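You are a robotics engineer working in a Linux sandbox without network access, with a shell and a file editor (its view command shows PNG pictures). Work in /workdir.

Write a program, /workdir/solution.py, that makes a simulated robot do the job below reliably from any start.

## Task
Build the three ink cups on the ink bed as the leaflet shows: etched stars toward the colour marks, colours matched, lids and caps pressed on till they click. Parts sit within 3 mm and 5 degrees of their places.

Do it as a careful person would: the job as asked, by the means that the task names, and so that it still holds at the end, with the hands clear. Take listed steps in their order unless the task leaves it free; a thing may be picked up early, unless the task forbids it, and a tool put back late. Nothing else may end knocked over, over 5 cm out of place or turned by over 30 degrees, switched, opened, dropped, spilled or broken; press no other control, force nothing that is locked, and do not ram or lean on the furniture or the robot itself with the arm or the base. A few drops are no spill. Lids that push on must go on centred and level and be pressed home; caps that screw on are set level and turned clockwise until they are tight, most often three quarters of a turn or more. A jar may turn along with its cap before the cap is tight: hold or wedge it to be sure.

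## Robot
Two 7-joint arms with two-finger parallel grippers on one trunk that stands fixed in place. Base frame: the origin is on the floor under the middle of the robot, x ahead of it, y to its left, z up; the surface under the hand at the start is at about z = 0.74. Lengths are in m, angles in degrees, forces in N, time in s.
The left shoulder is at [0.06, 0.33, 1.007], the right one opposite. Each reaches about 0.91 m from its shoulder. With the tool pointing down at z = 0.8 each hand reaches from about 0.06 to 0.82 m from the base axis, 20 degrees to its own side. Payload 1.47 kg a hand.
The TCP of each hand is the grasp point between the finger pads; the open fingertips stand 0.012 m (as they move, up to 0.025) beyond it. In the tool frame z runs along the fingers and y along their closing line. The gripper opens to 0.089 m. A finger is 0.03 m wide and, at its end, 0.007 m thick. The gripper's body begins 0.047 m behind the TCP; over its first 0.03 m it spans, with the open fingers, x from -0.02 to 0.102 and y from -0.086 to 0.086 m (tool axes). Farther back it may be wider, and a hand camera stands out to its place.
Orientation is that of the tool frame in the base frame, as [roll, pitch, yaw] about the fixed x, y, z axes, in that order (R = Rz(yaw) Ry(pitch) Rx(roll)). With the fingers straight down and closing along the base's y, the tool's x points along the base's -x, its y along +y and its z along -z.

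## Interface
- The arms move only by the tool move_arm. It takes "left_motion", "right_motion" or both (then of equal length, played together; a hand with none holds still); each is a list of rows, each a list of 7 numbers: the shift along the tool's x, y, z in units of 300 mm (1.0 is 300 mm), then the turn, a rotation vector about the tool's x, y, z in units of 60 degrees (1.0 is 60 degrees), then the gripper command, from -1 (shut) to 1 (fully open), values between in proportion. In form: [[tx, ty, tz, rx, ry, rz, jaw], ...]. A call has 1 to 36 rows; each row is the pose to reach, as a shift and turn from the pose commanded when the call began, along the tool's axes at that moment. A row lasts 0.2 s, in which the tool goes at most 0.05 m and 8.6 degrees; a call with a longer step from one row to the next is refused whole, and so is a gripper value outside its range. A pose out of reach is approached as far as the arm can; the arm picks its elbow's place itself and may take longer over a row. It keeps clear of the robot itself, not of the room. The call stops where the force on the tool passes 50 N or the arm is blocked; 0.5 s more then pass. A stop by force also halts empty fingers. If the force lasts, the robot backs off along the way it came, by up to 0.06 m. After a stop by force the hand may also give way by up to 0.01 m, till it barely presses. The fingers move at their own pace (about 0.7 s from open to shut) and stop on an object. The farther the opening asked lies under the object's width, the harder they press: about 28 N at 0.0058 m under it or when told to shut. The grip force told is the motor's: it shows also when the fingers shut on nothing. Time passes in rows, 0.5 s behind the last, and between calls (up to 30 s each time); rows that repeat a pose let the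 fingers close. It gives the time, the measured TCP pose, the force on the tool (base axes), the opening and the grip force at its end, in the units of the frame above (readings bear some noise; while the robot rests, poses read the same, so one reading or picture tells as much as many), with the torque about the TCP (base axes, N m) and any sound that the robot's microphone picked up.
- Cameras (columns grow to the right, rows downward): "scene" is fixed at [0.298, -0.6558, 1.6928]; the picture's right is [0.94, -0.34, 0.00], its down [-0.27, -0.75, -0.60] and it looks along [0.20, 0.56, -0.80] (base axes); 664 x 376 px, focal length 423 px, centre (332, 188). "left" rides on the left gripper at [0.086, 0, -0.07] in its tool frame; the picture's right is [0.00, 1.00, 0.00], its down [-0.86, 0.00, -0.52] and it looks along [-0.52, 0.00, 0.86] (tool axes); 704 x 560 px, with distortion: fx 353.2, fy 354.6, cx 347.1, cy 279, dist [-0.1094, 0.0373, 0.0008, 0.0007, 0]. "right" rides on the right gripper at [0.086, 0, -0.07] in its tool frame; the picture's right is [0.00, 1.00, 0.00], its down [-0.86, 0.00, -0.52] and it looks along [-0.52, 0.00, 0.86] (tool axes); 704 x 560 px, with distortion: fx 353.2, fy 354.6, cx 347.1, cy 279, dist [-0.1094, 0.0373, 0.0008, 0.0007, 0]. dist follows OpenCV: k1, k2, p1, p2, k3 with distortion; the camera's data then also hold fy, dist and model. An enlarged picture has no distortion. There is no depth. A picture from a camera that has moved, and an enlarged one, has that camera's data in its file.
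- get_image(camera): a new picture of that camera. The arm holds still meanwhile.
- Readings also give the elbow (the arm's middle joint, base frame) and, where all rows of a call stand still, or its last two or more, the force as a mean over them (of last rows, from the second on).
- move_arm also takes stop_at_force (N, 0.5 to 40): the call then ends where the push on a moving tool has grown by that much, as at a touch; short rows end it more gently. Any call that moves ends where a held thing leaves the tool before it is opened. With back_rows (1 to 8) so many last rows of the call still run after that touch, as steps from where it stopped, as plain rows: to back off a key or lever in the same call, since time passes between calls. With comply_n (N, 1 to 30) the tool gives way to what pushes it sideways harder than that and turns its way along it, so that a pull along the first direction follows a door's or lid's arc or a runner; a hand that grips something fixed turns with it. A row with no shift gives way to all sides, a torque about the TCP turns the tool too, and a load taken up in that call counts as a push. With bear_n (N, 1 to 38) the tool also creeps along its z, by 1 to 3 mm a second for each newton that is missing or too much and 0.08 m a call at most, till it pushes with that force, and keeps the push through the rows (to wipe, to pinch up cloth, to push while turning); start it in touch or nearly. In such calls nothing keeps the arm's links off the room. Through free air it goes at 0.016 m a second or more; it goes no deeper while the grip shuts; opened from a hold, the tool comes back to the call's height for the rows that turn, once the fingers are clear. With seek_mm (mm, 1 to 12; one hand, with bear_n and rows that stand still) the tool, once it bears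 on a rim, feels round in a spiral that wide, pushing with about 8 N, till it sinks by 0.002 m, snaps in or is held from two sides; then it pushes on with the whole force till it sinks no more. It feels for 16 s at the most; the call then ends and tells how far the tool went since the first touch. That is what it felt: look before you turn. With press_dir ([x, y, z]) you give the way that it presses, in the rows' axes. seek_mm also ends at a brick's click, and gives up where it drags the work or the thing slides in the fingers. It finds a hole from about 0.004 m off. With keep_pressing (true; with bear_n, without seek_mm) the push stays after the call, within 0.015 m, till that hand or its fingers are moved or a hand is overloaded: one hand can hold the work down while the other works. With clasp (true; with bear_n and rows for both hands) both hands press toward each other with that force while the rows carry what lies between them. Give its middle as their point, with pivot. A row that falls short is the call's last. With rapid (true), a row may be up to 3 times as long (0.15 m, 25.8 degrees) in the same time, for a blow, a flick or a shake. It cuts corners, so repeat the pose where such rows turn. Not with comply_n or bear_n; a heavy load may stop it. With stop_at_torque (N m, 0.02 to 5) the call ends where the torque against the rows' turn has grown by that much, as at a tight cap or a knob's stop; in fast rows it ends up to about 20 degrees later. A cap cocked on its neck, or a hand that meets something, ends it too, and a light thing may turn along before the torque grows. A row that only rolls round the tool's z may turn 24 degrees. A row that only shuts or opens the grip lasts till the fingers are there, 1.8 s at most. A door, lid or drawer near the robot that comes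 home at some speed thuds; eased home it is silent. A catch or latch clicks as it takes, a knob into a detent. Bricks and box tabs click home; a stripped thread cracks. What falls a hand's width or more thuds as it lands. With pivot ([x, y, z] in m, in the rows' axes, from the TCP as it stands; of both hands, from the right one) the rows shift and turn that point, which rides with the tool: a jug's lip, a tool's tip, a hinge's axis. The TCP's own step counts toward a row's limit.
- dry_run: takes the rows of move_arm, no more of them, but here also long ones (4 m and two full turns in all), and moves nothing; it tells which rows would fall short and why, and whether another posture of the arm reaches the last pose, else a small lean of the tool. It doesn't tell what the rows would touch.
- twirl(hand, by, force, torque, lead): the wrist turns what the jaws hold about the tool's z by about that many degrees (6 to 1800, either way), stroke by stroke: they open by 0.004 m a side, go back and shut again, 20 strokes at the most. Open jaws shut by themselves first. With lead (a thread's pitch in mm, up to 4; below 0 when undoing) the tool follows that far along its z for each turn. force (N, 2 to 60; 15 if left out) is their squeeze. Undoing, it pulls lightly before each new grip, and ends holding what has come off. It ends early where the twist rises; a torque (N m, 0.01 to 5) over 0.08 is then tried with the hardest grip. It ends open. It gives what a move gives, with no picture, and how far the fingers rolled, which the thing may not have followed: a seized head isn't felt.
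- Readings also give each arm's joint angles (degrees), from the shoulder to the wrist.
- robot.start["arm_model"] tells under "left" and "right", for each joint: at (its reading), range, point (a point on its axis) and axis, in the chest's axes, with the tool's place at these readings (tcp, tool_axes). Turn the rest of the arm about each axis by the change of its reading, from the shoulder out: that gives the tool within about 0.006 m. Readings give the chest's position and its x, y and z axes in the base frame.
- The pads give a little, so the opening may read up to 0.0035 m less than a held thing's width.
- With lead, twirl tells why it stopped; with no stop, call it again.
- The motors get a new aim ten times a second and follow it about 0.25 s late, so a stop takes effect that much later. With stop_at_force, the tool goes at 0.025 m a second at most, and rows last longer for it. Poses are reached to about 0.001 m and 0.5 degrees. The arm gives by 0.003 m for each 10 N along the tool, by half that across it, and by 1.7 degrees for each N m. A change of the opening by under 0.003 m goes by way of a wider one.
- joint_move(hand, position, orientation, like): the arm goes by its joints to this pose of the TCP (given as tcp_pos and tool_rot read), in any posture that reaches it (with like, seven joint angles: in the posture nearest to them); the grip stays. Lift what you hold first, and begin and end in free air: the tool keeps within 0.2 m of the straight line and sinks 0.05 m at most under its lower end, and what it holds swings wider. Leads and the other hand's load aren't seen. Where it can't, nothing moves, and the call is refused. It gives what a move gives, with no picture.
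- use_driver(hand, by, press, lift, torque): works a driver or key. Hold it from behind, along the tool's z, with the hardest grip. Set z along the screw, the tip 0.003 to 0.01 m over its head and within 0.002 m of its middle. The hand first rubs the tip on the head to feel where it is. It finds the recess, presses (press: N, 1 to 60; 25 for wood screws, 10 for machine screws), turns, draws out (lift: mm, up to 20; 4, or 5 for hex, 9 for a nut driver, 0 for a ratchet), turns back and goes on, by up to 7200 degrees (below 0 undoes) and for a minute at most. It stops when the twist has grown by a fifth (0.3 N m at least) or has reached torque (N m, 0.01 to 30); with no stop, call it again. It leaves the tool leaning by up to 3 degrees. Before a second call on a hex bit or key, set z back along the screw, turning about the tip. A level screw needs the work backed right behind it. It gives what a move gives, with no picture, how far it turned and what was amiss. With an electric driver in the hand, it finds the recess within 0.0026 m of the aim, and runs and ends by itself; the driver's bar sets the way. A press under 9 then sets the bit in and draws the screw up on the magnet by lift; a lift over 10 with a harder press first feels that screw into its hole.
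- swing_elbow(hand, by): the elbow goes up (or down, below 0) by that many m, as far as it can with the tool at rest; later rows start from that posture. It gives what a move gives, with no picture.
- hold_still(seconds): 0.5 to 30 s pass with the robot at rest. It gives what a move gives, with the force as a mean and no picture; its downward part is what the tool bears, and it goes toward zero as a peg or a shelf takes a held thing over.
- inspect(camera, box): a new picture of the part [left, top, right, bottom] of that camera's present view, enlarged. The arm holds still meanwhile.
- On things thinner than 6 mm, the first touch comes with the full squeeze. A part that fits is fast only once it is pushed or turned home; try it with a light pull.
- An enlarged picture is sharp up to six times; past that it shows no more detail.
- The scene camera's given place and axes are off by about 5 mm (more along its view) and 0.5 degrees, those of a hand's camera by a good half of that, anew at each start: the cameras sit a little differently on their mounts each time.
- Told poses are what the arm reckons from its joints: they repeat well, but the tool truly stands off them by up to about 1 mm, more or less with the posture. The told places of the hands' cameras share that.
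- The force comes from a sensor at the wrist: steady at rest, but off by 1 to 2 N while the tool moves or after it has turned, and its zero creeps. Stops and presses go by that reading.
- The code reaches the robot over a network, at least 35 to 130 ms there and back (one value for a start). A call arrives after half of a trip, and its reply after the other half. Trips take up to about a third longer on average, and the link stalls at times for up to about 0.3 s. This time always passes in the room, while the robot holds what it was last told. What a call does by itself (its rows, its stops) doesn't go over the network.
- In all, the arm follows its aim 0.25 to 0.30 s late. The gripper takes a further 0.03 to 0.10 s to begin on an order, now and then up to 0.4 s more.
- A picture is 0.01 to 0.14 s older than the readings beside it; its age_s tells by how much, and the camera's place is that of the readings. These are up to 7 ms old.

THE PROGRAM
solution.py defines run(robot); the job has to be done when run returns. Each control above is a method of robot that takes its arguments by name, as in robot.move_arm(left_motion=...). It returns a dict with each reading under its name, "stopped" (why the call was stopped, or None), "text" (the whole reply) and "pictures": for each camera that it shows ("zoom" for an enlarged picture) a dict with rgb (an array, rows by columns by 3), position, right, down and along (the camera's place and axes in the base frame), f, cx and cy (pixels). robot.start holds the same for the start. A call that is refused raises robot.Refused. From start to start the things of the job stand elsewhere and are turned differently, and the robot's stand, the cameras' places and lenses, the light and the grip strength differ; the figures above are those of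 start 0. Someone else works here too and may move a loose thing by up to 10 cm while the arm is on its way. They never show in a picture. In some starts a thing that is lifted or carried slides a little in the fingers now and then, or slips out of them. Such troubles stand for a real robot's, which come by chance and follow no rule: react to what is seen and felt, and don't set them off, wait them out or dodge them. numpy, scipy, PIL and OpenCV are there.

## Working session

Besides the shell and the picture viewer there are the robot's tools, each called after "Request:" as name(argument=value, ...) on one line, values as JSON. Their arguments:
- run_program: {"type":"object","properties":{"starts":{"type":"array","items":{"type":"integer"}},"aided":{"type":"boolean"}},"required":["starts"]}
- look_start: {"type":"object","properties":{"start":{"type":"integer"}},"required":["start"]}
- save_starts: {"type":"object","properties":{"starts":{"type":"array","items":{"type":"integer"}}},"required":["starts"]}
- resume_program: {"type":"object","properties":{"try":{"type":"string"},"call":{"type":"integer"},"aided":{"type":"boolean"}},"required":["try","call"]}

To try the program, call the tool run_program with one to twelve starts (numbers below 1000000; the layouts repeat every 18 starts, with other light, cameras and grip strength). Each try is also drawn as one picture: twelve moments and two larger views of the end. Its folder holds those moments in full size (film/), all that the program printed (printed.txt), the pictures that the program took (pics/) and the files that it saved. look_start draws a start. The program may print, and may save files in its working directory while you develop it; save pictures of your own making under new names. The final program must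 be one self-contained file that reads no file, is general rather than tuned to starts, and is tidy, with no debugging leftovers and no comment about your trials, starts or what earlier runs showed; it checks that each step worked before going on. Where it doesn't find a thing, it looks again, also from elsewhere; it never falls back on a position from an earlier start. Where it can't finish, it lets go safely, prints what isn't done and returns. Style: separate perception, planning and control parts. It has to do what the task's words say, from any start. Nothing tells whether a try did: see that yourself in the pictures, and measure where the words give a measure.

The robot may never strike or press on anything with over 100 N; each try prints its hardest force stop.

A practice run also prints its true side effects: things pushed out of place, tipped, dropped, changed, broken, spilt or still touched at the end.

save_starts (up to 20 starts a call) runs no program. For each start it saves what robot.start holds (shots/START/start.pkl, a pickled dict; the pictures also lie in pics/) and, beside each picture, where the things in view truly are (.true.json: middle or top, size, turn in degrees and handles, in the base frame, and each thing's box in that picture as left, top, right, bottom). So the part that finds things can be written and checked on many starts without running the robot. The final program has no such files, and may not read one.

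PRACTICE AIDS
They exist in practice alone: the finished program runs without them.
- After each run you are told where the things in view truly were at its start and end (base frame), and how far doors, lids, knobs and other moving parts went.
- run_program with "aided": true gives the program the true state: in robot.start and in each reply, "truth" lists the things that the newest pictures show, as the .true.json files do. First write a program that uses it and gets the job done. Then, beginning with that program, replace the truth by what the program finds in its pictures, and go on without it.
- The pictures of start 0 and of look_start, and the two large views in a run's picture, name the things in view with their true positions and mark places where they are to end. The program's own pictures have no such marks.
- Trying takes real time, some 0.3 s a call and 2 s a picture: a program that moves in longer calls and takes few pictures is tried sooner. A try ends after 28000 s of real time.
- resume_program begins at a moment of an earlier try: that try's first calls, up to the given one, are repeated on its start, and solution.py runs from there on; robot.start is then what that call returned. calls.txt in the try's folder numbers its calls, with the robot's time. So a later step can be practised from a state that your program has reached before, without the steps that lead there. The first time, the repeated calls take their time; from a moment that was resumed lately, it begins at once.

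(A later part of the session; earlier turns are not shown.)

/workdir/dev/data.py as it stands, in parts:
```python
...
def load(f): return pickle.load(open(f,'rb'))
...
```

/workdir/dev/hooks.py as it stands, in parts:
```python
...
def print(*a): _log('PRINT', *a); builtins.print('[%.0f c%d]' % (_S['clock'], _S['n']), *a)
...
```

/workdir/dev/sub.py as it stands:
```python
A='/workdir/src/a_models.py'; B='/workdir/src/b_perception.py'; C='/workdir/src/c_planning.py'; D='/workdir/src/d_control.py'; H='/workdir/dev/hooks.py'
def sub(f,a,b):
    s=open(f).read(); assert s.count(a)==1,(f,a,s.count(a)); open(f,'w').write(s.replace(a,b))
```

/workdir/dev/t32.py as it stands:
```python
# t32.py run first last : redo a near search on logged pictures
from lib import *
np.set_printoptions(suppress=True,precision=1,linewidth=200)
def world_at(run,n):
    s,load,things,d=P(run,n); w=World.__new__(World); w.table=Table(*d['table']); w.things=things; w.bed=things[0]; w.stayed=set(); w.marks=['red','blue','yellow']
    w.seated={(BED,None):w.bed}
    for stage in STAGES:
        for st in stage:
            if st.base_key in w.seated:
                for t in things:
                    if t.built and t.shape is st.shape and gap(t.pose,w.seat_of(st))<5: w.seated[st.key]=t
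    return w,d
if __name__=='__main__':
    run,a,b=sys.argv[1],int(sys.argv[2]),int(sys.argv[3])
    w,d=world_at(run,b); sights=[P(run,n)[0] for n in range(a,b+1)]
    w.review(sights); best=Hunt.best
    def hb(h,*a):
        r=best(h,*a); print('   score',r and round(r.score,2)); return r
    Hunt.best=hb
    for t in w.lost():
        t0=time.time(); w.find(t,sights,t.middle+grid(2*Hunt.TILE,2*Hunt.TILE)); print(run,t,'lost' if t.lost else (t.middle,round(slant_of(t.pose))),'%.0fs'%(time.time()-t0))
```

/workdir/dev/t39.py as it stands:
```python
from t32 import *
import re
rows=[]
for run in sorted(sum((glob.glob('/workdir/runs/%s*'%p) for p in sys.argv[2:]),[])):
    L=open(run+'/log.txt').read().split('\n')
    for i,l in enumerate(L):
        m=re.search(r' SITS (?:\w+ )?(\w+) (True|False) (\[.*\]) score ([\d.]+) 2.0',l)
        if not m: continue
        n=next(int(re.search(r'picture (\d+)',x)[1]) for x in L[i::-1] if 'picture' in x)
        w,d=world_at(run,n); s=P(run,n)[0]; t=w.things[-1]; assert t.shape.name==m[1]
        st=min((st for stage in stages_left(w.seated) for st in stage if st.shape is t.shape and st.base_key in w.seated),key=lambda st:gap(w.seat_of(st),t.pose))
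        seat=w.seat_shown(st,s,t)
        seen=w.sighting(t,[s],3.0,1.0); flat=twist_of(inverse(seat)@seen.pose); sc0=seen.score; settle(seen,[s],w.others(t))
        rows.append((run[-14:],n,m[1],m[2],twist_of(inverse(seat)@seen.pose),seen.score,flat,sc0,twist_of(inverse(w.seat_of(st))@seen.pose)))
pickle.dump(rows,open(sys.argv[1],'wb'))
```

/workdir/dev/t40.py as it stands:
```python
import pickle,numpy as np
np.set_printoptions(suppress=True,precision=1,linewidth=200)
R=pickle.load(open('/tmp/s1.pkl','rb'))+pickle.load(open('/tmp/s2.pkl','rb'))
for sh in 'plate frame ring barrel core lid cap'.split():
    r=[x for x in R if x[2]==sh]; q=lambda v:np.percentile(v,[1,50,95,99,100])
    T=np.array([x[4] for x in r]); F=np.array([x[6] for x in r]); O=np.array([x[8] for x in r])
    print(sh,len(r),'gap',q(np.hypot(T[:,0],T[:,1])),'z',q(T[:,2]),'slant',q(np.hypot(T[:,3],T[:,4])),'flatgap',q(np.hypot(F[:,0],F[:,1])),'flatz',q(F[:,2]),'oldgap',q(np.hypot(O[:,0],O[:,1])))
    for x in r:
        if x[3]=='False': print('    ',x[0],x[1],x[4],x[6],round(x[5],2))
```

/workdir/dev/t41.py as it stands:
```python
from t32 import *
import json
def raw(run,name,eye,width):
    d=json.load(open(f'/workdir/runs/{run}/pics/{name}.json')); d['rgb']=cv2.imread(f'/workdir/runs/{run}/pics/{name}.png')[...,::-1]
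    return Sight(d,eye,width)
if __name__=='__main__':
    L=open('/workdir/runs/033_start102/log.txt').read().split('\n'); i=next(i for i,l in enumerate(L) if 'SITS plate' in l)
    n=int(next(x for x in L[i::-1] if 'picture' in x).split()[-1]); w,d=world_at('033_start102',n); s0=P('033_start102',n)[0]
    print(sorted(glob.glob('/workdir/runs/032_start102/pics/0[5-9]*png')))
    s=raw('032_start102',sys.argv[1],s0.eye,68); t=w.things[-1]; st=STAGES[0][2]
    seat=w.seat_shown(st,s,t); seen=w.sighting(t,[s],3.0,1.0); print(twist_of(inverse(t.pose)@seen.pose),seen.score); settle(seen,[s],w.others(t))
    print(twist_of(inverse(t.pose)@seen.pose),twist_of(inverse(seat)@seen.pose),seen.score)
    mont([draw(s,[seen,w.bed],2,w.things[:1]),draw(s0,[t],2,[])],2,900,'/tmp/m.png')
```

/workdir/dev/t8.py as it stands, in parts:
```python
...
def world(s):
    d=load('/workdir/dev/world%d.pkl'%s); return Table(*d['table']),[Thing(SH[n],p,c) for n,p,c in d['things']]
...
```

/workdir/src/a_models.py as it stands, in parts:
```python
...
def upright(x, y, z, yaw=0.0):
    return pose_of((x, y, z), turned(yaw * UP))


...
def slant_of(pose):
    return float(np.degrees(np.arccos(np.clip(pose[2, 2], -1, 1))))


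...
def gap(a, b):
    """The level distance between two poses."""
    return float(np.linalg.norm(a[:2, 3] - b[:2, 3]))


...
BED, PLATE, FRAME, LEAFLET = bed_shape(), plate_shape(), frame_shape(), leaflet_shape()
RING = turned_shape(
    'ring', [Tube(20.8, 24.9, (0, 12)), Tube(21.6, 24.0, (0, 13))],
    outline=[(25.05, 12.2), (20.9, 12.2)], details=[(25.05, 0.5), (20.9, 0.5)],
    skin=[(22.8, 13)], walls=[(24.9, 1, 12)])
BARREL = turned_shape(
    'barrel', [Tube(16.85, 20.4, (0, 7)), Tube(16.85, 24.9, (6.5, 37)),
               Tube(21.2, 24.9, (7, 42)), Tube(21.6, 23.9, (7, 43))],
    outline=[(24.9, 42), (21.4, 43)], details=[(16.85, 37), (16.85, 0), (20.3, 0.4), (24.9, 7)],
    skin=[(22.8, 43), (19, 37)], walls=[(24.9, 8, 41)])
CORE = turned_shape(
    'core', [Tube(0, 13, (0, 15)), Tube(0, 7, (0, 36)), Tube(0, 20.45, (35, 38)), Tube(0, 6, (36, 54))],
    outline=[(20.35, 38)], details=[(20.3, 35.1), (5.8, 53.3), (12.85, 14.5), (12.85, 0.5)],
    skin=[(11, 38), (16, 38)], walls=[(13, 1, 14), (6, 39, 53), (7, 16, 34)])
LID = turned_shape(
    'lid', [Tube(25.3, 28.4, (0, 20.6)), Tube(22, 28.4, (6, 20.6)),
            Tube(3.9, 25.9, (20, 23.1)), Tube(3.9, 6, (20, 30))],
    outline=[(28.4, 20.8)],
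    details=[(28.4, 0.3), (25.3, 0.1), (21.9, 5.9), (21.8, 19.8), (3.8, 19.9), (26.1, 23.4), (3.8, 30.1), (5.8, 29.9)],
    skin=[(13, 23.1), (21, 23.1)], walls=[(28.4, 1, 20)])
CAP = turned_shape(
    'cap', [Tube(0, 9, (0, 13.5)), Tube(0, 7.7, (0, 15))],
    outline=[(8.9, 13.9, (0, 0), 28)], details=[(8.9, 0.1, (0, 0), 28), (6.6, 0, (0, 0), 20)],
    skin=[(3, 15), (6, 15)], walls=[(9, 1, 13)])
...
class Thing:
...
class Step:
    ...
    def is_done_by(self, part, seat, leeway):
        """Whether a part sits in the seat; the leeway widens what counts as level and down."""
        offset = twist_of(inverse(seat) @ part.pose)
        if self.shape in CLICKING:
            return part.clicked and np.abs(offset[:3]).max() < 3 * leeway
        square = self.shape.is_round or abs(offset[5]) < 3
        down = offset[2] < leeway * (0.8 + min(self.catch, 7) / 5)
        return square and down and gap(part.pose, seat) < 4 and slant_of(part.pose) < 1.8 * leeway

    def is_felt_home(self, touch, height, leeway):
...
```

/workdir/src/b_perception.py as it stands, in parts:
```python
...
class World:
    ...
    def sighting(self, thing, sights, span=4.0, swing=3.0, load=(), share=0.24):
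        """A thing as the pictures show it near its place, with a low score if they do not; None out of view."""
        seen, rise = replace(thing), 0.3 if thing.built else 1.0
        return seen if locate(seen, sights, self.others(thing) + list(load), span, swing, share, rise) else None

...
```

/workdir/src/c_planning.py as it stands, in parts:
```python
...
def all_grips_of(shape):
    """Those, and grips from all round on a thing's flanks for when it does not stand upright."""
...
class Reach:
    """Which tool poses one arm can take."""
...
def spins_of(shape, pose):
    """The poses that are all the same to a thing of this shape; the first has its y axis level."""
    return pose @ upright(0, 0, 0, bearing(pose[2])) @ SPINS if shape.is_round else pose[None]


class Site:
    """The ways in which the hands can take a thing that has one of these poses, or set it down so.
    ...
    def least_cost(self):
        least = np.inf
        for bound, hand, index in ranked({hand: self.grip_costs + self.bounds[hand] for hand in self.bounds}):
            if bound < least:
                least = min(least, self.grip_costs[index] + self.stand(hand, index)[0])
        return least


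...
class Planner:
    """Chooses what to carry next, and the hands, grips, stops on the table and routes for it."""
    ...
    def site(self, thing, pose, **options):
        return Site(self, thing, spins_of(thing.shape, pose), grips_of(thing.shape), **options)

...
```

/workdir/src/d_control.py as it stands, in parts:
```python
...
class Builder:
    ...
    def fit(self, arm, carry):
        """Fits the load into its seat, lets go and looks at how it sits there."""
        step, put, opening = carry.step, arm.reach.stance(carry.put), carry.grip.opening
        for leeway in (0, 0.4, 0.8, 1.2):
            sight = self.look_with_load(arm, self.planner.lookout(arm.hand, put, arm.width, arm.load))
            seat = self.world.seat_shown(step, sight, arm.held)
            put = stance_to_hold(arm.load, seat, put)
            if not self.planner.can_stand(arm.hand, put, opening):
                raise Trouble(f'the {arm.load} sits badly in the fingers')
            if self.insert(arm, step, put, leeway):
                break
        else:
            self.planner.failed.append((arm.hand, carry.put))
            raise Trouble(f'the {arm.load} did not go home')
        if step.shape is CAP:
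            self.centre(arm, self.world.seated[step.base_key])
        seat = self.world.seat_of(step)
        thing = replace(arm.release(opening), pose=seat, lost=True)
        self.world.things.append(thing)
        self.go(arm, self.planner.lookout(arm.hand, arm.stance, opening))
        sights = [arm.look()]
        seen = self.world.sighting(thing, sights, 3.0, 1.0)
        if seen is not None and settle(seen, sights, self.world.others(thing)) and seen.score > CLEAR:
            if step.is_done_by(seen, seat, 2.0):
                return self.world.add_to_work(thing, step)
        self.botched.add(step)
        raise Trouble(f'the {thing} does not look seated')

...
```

View /tmp/m.png

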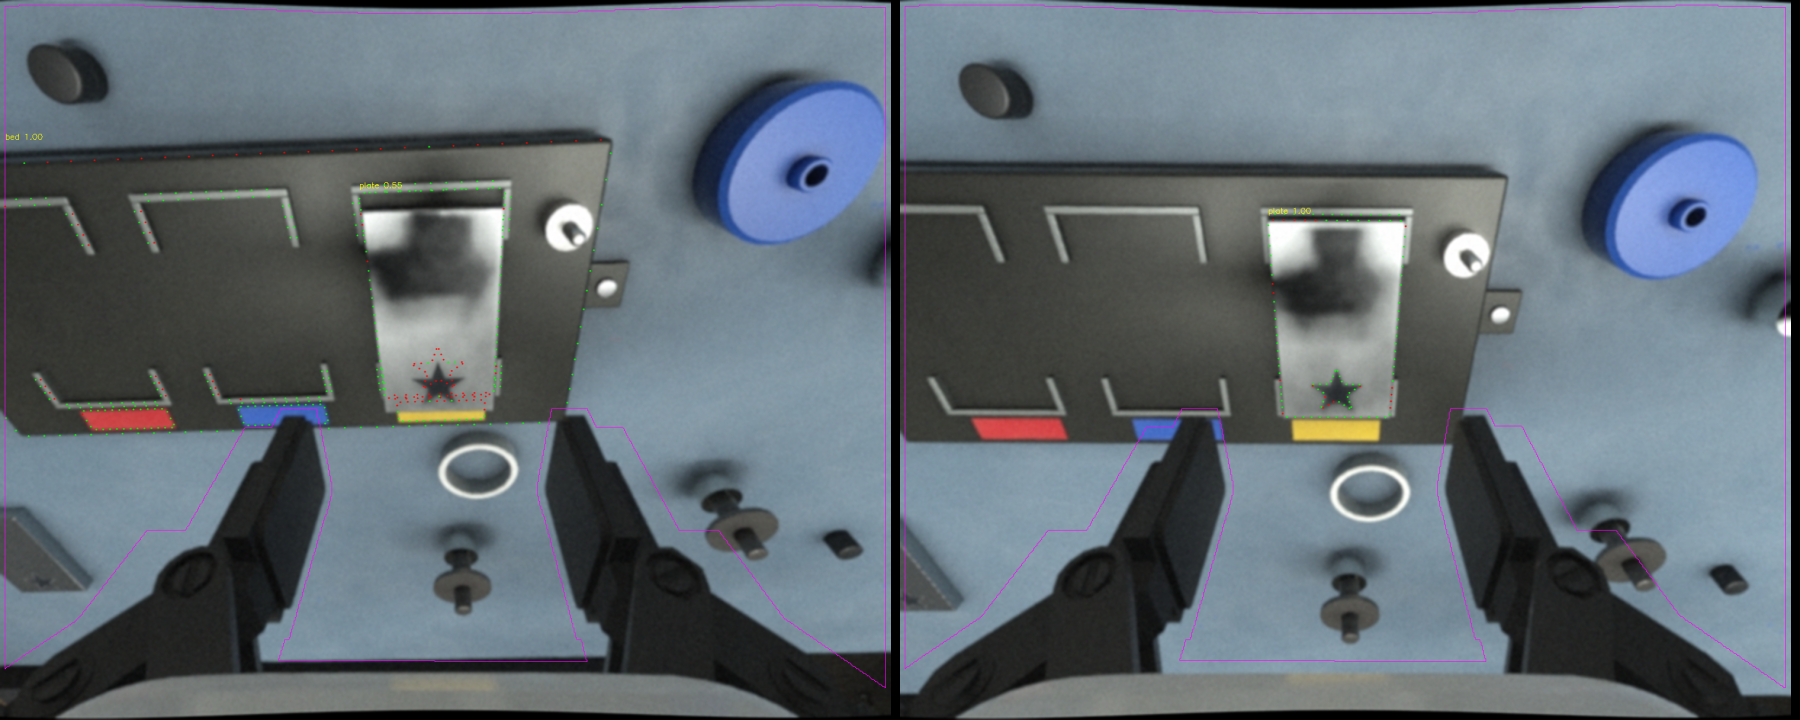

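```bash
cd /workdir/dev; sed -i 's/w.sighting(t,\[s\],3.0,1.0)/w.sighting(t,[s],9.0,3.0)/' t39.py t41.py; python3 t41.py 088_right | tail -2; export OMP_NUM_THREADS=1; (python3 t39.py /tmp/s1.pkl 025 033 027 & python3 t39.py /tmp/s2.pkl 026 028 ; wait); python3 t40.py | grep -v '^    ' | sed -E 's/flatgap.*oldgap/oldgap/'; python3 - <<'E'
import pickle,numpy as np
R=pickle.load(open('/tmp/s1.pkl','rb'))+pickle.load(open('/tmp/s2.pkl','rb'))
for sh in 'plate frame ring barrel core lid cap'.split(): print(sh,np.percentile([x[5] for x in R if x[2]==sh],[0,2,10,50]).round(2))
E
grep -h "INSERTED plate" ../runs/02[5-8]*/log.txt ../runs/033*/log.txt | sed -E 's/.*plate (True|False) off \[(.*)\] lean (.*) dt (.*)/\1 \2 | \3 | \4/' | awk -F'|' '$3>9' | head -50
```

```text
[-7.2  0.1  0.8  0.  -0.  -0.7] 0.730373115788403
[-7.1  0.1  0.7  0.1  1.3 -0.7] [-6.9  0.2  0.7  0.1  1.3 -0.6] 0.7987462160792783
plate 112 gap [0.1 0.5 1.1 1.2 1.3] z [-1.4 -0.8  0.1  0.5  0.6] slant [0.1 0.7 1.3 1.7 2.6] oldgap [0.1 0.6 1.2 1.4 1.5]
frame 34 gap [0.1 0.6 1.  1.1 1.2] z [-0.6  0.6  1.   1.2  1.2] slant [0.1 0.5 1.1 1.1 1.1] oldgap [0.1 0.7 1.2 1.2 1.2]
ring 103 gap [0.2 1.1 2.2 3.  3.1] z [-2.2 -1.2  0.4  1.1  1.2] slant [0.2 1.  1.8 3.2 4.1] oldgap [0.2 1.1 2.4 2.8 2.9]
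barrel 98 gap [0.1 1.2 3.  3.6 4. ] z [-1.   0.   0.9  1.5  2.6] slant [0.  0.2 0.5 1.6 6.6] oldgap [0.2 1.4 2.3 2.7 3. ]
core 95 gap [0.1 0.3 1.2 1.7 1.9] z [0.5 1.3 2.5 4.3 4.7] slant [0.2 0.6 1.2 1.3 2.1] oldgap [0.3 1.7 2.5 2.6 2.8]
lid 90 gap [0.1 1.2 2.2 2.4 2.7] z [-0.2  0.8  1.2  1.4  1.5] slant [0.  0.2 0.5 0.5 0.6] oldgap [0.5 1.8 2.5 2.6 2.7]
cap 89 gap [0.1 0.2 0.6 0.9 0.9] z [-2.5 -1.6 -1.2 -0.5 -0.5] slant [1.2 4.6 5.1 5.1 5.2] oldgap [0.4 1.7 2.6 2.9 3. ]
plate [0.67 0.82 0.87 0.91]
frame [0.52 0.6  0.65 0.73]
ring [0.54 0.59 0.67 0.79]
barrel [0.62 0.63 0.7  0.77]
core [0.67 0.7  0.76 0.85]
lid [0.59 0.6  0.66 0.72]
cap [0.74 0.75 0.77 0.84]
True -1.2 -2.  -0.1 -0.3 -0.2 -0.2 | 0 (4.1, -0.1) | 14.9
True -0.9 -0.3 -0.8  0.3 -0.1 -0.1 | -0 (3.4, -0.8) | 14.7
True -0.6  0.9  0.2  0.8 -0.6  1.7 | 0 (4.1, 0.3) | 17.6
True -0.2  0.6 -0.2  0.4 -0.9  0.8 | 10 (3.7, -0.3) | 14.5
True -0.1  0.7  0.5 -0.2 -1.4  1.  | -0 (4.1, 0.6) | 18.7
True -0.3  2.1 -0.8  0.1  2.2  0.8 | 0 (3.9, -0.8) | 15.1
True -0.2  1.4 -0.6 -0.8  1.9 -0.2 | 10 (4.1, -0.5) | 21.7
True -1.2  1.1 -0.8 -0.7  2.7  0.4 | -0 (3.8, -0.8) | 17.8
True -0.4 -0.  -0.2 -0.2 -1.3  0.5 | 0 (3.9, -0.2) | 13.7
True -0.2  1.2 -0.1 -0.1 -0.8  0.6 | -0 (4.0, -0.1) | 15.8
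True -2.2 -1.6  0.1 -0.2  2.1 -0.6 | -0 (4.3, 0.1) | 16.4
True  0.1 -1.2 -0.5 -0.3 -1.7 -0.1 | 10 (3.8, -0.6) | 14.6
True  0.2 -0.4 -0.3 -0.4  2.4  1.  | 10 (4.0, -0.1) | 22.3
True -1.4 -1.4 -0.   0.  -3.4  0.1 | 0 (4.2, 0.0) | 19.1
True -0.5 -0.  -0.1 -0.3 -3.5  0.1 | -0 (3.4, -0.0) | 15.0
True -0.9 -0.3  0.2  0.1 -2.4  0.  | 0 (3.8, 0.3) | 13.4
True  0.1  2.1 -1.5 -0.7  1.5 -0.7 | 11 (3.7, -1.1) | 23.4
True -1.5 -2.9  0.3 -0.1  0.7 -0.4 | -0 (4.5, 0.3) | 16.5
True -0.1 -0.4 -0.3  0.4 -1.1 -0.2 | 0 (4.1, -0.3) | 16.8
True  0.7  1.  -0.8 -0.5  2.3 -0.6 | 0 (3.6, -0.7) | 19.3
True -0.  -2.1 -0.5 -0.6 -1.8  0.1 | -0 (3.8, -0.5) | 18.2
True -1.2 -0.8 -0.8  0.7 -0.3  0.5 | 0 (3.7, -0.8) | 16.7
True -0.6 -2.1  0.4 -0.1 -3.7  1.5 | 0 (4.0, 0.6) | 16.6
True -1.6 -2.4 -0.7 -0.  -0.5  0.2 | 11 (3.4, -0.7) | 16.2
True -1.4 -2.1 -1.1  1.9 -0.9  0.5 | 0 (3.9, -1.1) | 22.5
True -0.4  1.7 -1.   0.8 -2.2 -1.  | 0 (3.9, -1.0) | 20.5
True -0.5  0.5  3.  -0.8  0.8  0.  | 10 (7.3, 3.1) | 19.3
True  0.4  0.5  0.6 -0.1  1.6  0.2 | -0 (4.0, 0.6) | 21.2
True -1.   1.8 -0.6 -0.1 -2.  -0.5 | -0 (4.7, -0.5) | 16.1
True  0.1  0.1  0.3 -0.1 -1.6  0.8 | 0 (4.7, 0.3) | 12.7
True  0.8  0.  -0.3 -2.2 -1.4  1.2 | -0 (4.7, -0.3) | 16.5
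True -0.4  0.5 -0.8 -0.3  4.1 -0.3 | 10 (4.3, -0.4) | 16.7
True -0.6  0.1 -0.7  0.7  2.7  0.  | 0 (3.8, -0.6) | 16.1
True  1.   1.2 -0.2 -0.6  3.3 -1.  | 0 (4.0, -0.1) | 17.3
True -0.5 -0.7  0.1 -0.1  2.5 -0.2 | -0 (4.3, 0.1) | 13.5
True  2.5  0.  -0.6 -0.1 -0.4 -0.2 | -0 (4.0, -0.6) | 19.7
True  0.4 -0.9  0.3 -0.   1.5  0.1 | 10 (3.5, 0.4) | 13.4
True -0.4 -0.  -0.3 -0.8  3.  -0.2 | -0 (3.7, -0.2) | 18.3
True -0.9  0.7 -0.4 -0.5 -3.4 -0.4 | 0 (3.5, -0.3) | 18.3
True  0.4  0.7 -1.   0.8 -1.6  1.  | -0 (3.6, -0.9) | 16.9
True -0.9 -1.2 -0.5 -0.2 -2.2  0.3 | 0 (3.7, -0.5) | 14.8
True  0.4  1.6 -0.3  0.1 -1.2  0.9 | 0 (3.8, -0.3) | 15.7
True  1.3  0.8 -0.4 -0.7 -1.7  1.  | 10 (3.7, -0.5) | 19.0
True -0.6  0.3 -0.2  0.5 -2.8 -0.1 | 0 (3.9, -0.1) | 12.2
True -1.5  0.9 -0.   0.  -0.4 -0.3 | 0 (3.7, -0.0) | 16.7
True  0.9  0.4 -0.7  0.1 -1.5  1.1 | 1 (3.8, -0.7) | 15.3
True  2.1  0.1 -0.3 -0.6 -3.1  2.  | 10 (4.0, -0.5) | 18.2
True  1.9  0.7 -1.4  1.   0.1  0.9 | 1 (3.8, -1.4) | 19.8
True -0.2 -0.2 -0.1 -0.1 -1.6  0.3 | 10 (3.6, -0.2) | 13.4
True -2.3  0.8 -0.1  0.2 -0.3 -0.3 | 0 (3.9, -0.0) | 15.9
```

```bash
cd /workdir/dev; cat > e7.py <<'E'
from sub import *
sub(D,"seen = self.world.sighting(thing, sights, 3.0, 1.0)","seen = self.world.sighting(thing, sights, 9.0, 3.0)")
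sub(A,"""        square = self.shape.is_round or abs(offset[5]) < 3
        down = offset[2] < leeway * (0.8 + min(self.catch, 7) / 5)
        return square and down and gap(part.pose, seat) < 4 and slant_of(part.pose) < 1.8 * leeway
""","""        aside = gap(part.pose, seat)
        placed = aside < 4 if self.shape.is_round else aside < 2 and abs(offset[5]) < 3
        down = offset[2] < leeway * (0.8 + min(self.catch, 7) / 5)
        return placed and down and slant_of(part.pose) < 1.8 * leeway
""")
E
PYTHONPATH=. python3 e7.py; cat > t42.py <<'E'
from t32 import *
st=pickle.load(open(sorted(glob.glob('/workdir/shots/*/start.pkl'))[0],'rb'))
if len(sys.argv)<2:
    m=st['arm_model']['left']; print(np.array(m['point'])*1000, m['range'], m['at'], np.array(m['tcp'])*1000)
w,d=world_at('033_start101',22)
R={h:Reach(np.array([60,s*330,1007.])) for h,s in (('left',1),('right',-1))}; pl=Planner(R,w)
print(w.table.outline.round().tolist())
for sh in (PLATE,RING,BARREL,CORE,LID,CAP):
  if sys.argv[1:] and sh.name not in sys.argv[1:]: continue
  for yaw in ((8,40,60,90) if sh is PLATE else (0,)):
    out=[]
    for dist in range(860,961,10):
        t=Thing(sh,upright(60+dist*0.996,330-dist*0.087,w.table.z,yaw-5)); keep=w.things; w.things=[x for x in keep if x.shape in (BED,)]+[t]
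        a=pl.site(t,t.pose,taking=True).least_cost(); b=np.inf if a<np.inf else Site(pl,t,spins_of(sh,t.pose),all_grips_of(sh),taking=True,steep=45).least_cost()
        out.append('%d:%s'%(dist,'f' if a<np.inf else 'a' if b<np.inf else '-')); w.things=keep
    print(sh.name,yaw,' '.join(out))
E
OMP_NUM_THREADS=1 python3 t42.py
```

```text
[[ 60.  330.    0. ]
 [ 60.  330.    0. ]
 [ -2.  380.  282. ]
 [ 44.4 359.6 295.8]
 [359.2 210.9 250.3]
 [359.2 210.9 250.3]
 [427.5 177.4 153.4]] [[-175.0, 175.0], [-116.0, 118.0], [-175.0, 175.0], [-3.0, 181.0], [-175.0, 175.0], [-95.0, 178.0], [-175.0, 175.0]] [38.86, -15.78, -14.63, 125.5, -4.22, 69.81, -153.75] [427.6 177.4   3.6]
[[1046.0, -697.0], [1046.0, 699.0], [290.0, 695.0], [222.0, 551.0], [226.0, -545.0], [274.0, -697.0]]
plate 8 860:f 870:f 880:f 890:- 900:- 910:- 920:- 930:- 940:- 950:- 960:-
plate 40 860:- 870:- 880:- 890:- 900:- 910:- 920:- 930:- 940:- 950:- 960:-
plate 60 860:- 870:- 880:- 890:- 900:- 910:- 920:- 930:- 940:- 950:- 960:-
plate 90 860:- 870:- 880:- 890:- 900:- 910:- 920:- 930:- 940:- 950:- 960:-
ring 0 860:f 870:f 880:- 890:- 900:- 910:- 920:- 930:- 940:- 950:- 960:-
barrel 0 860:f 870:f 880:f 890:a 900:- 910:- 920:- 930:- 940:- 950:- 960:-
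core 0 860:f 870:f 880:f 890:a 900:- 910:- 920:- 930:- 940:- 950:- 960:-
lid 0 860:f 870:f 880:a 890:- 900:- 910:- 920:- 930:- 940:- 950:- 960:-
cap 0 860:f 870:f 880:f 890:- 900:- 910:- 920:- 930:- 940:- 950:- 960:-
```

```bash
cd /workdir; ls; wc src/*; cat dev/build.sh
```

```text
dev
pics
runs
shots
solution.py
src
start0
   480   2596  19921 src/a_models.py
   744   4809  39530 src/b_perception.py
   546   3618  29001 src/c_planning.py
   515   2537  24525 src/d_control.py
  2285  13560 112977 total
#!/bin/bash
cd /workdir; cat src/[a-y]_*.py > solution.py
for f in "$@"; do cat dev/$f.py >> solution.py; done
python3 -c "import ast;ast.parse(open('solution.py').read())" && python3 -m pyflakes solution.py 2>/dev/null | head; wc -l solution.py
```

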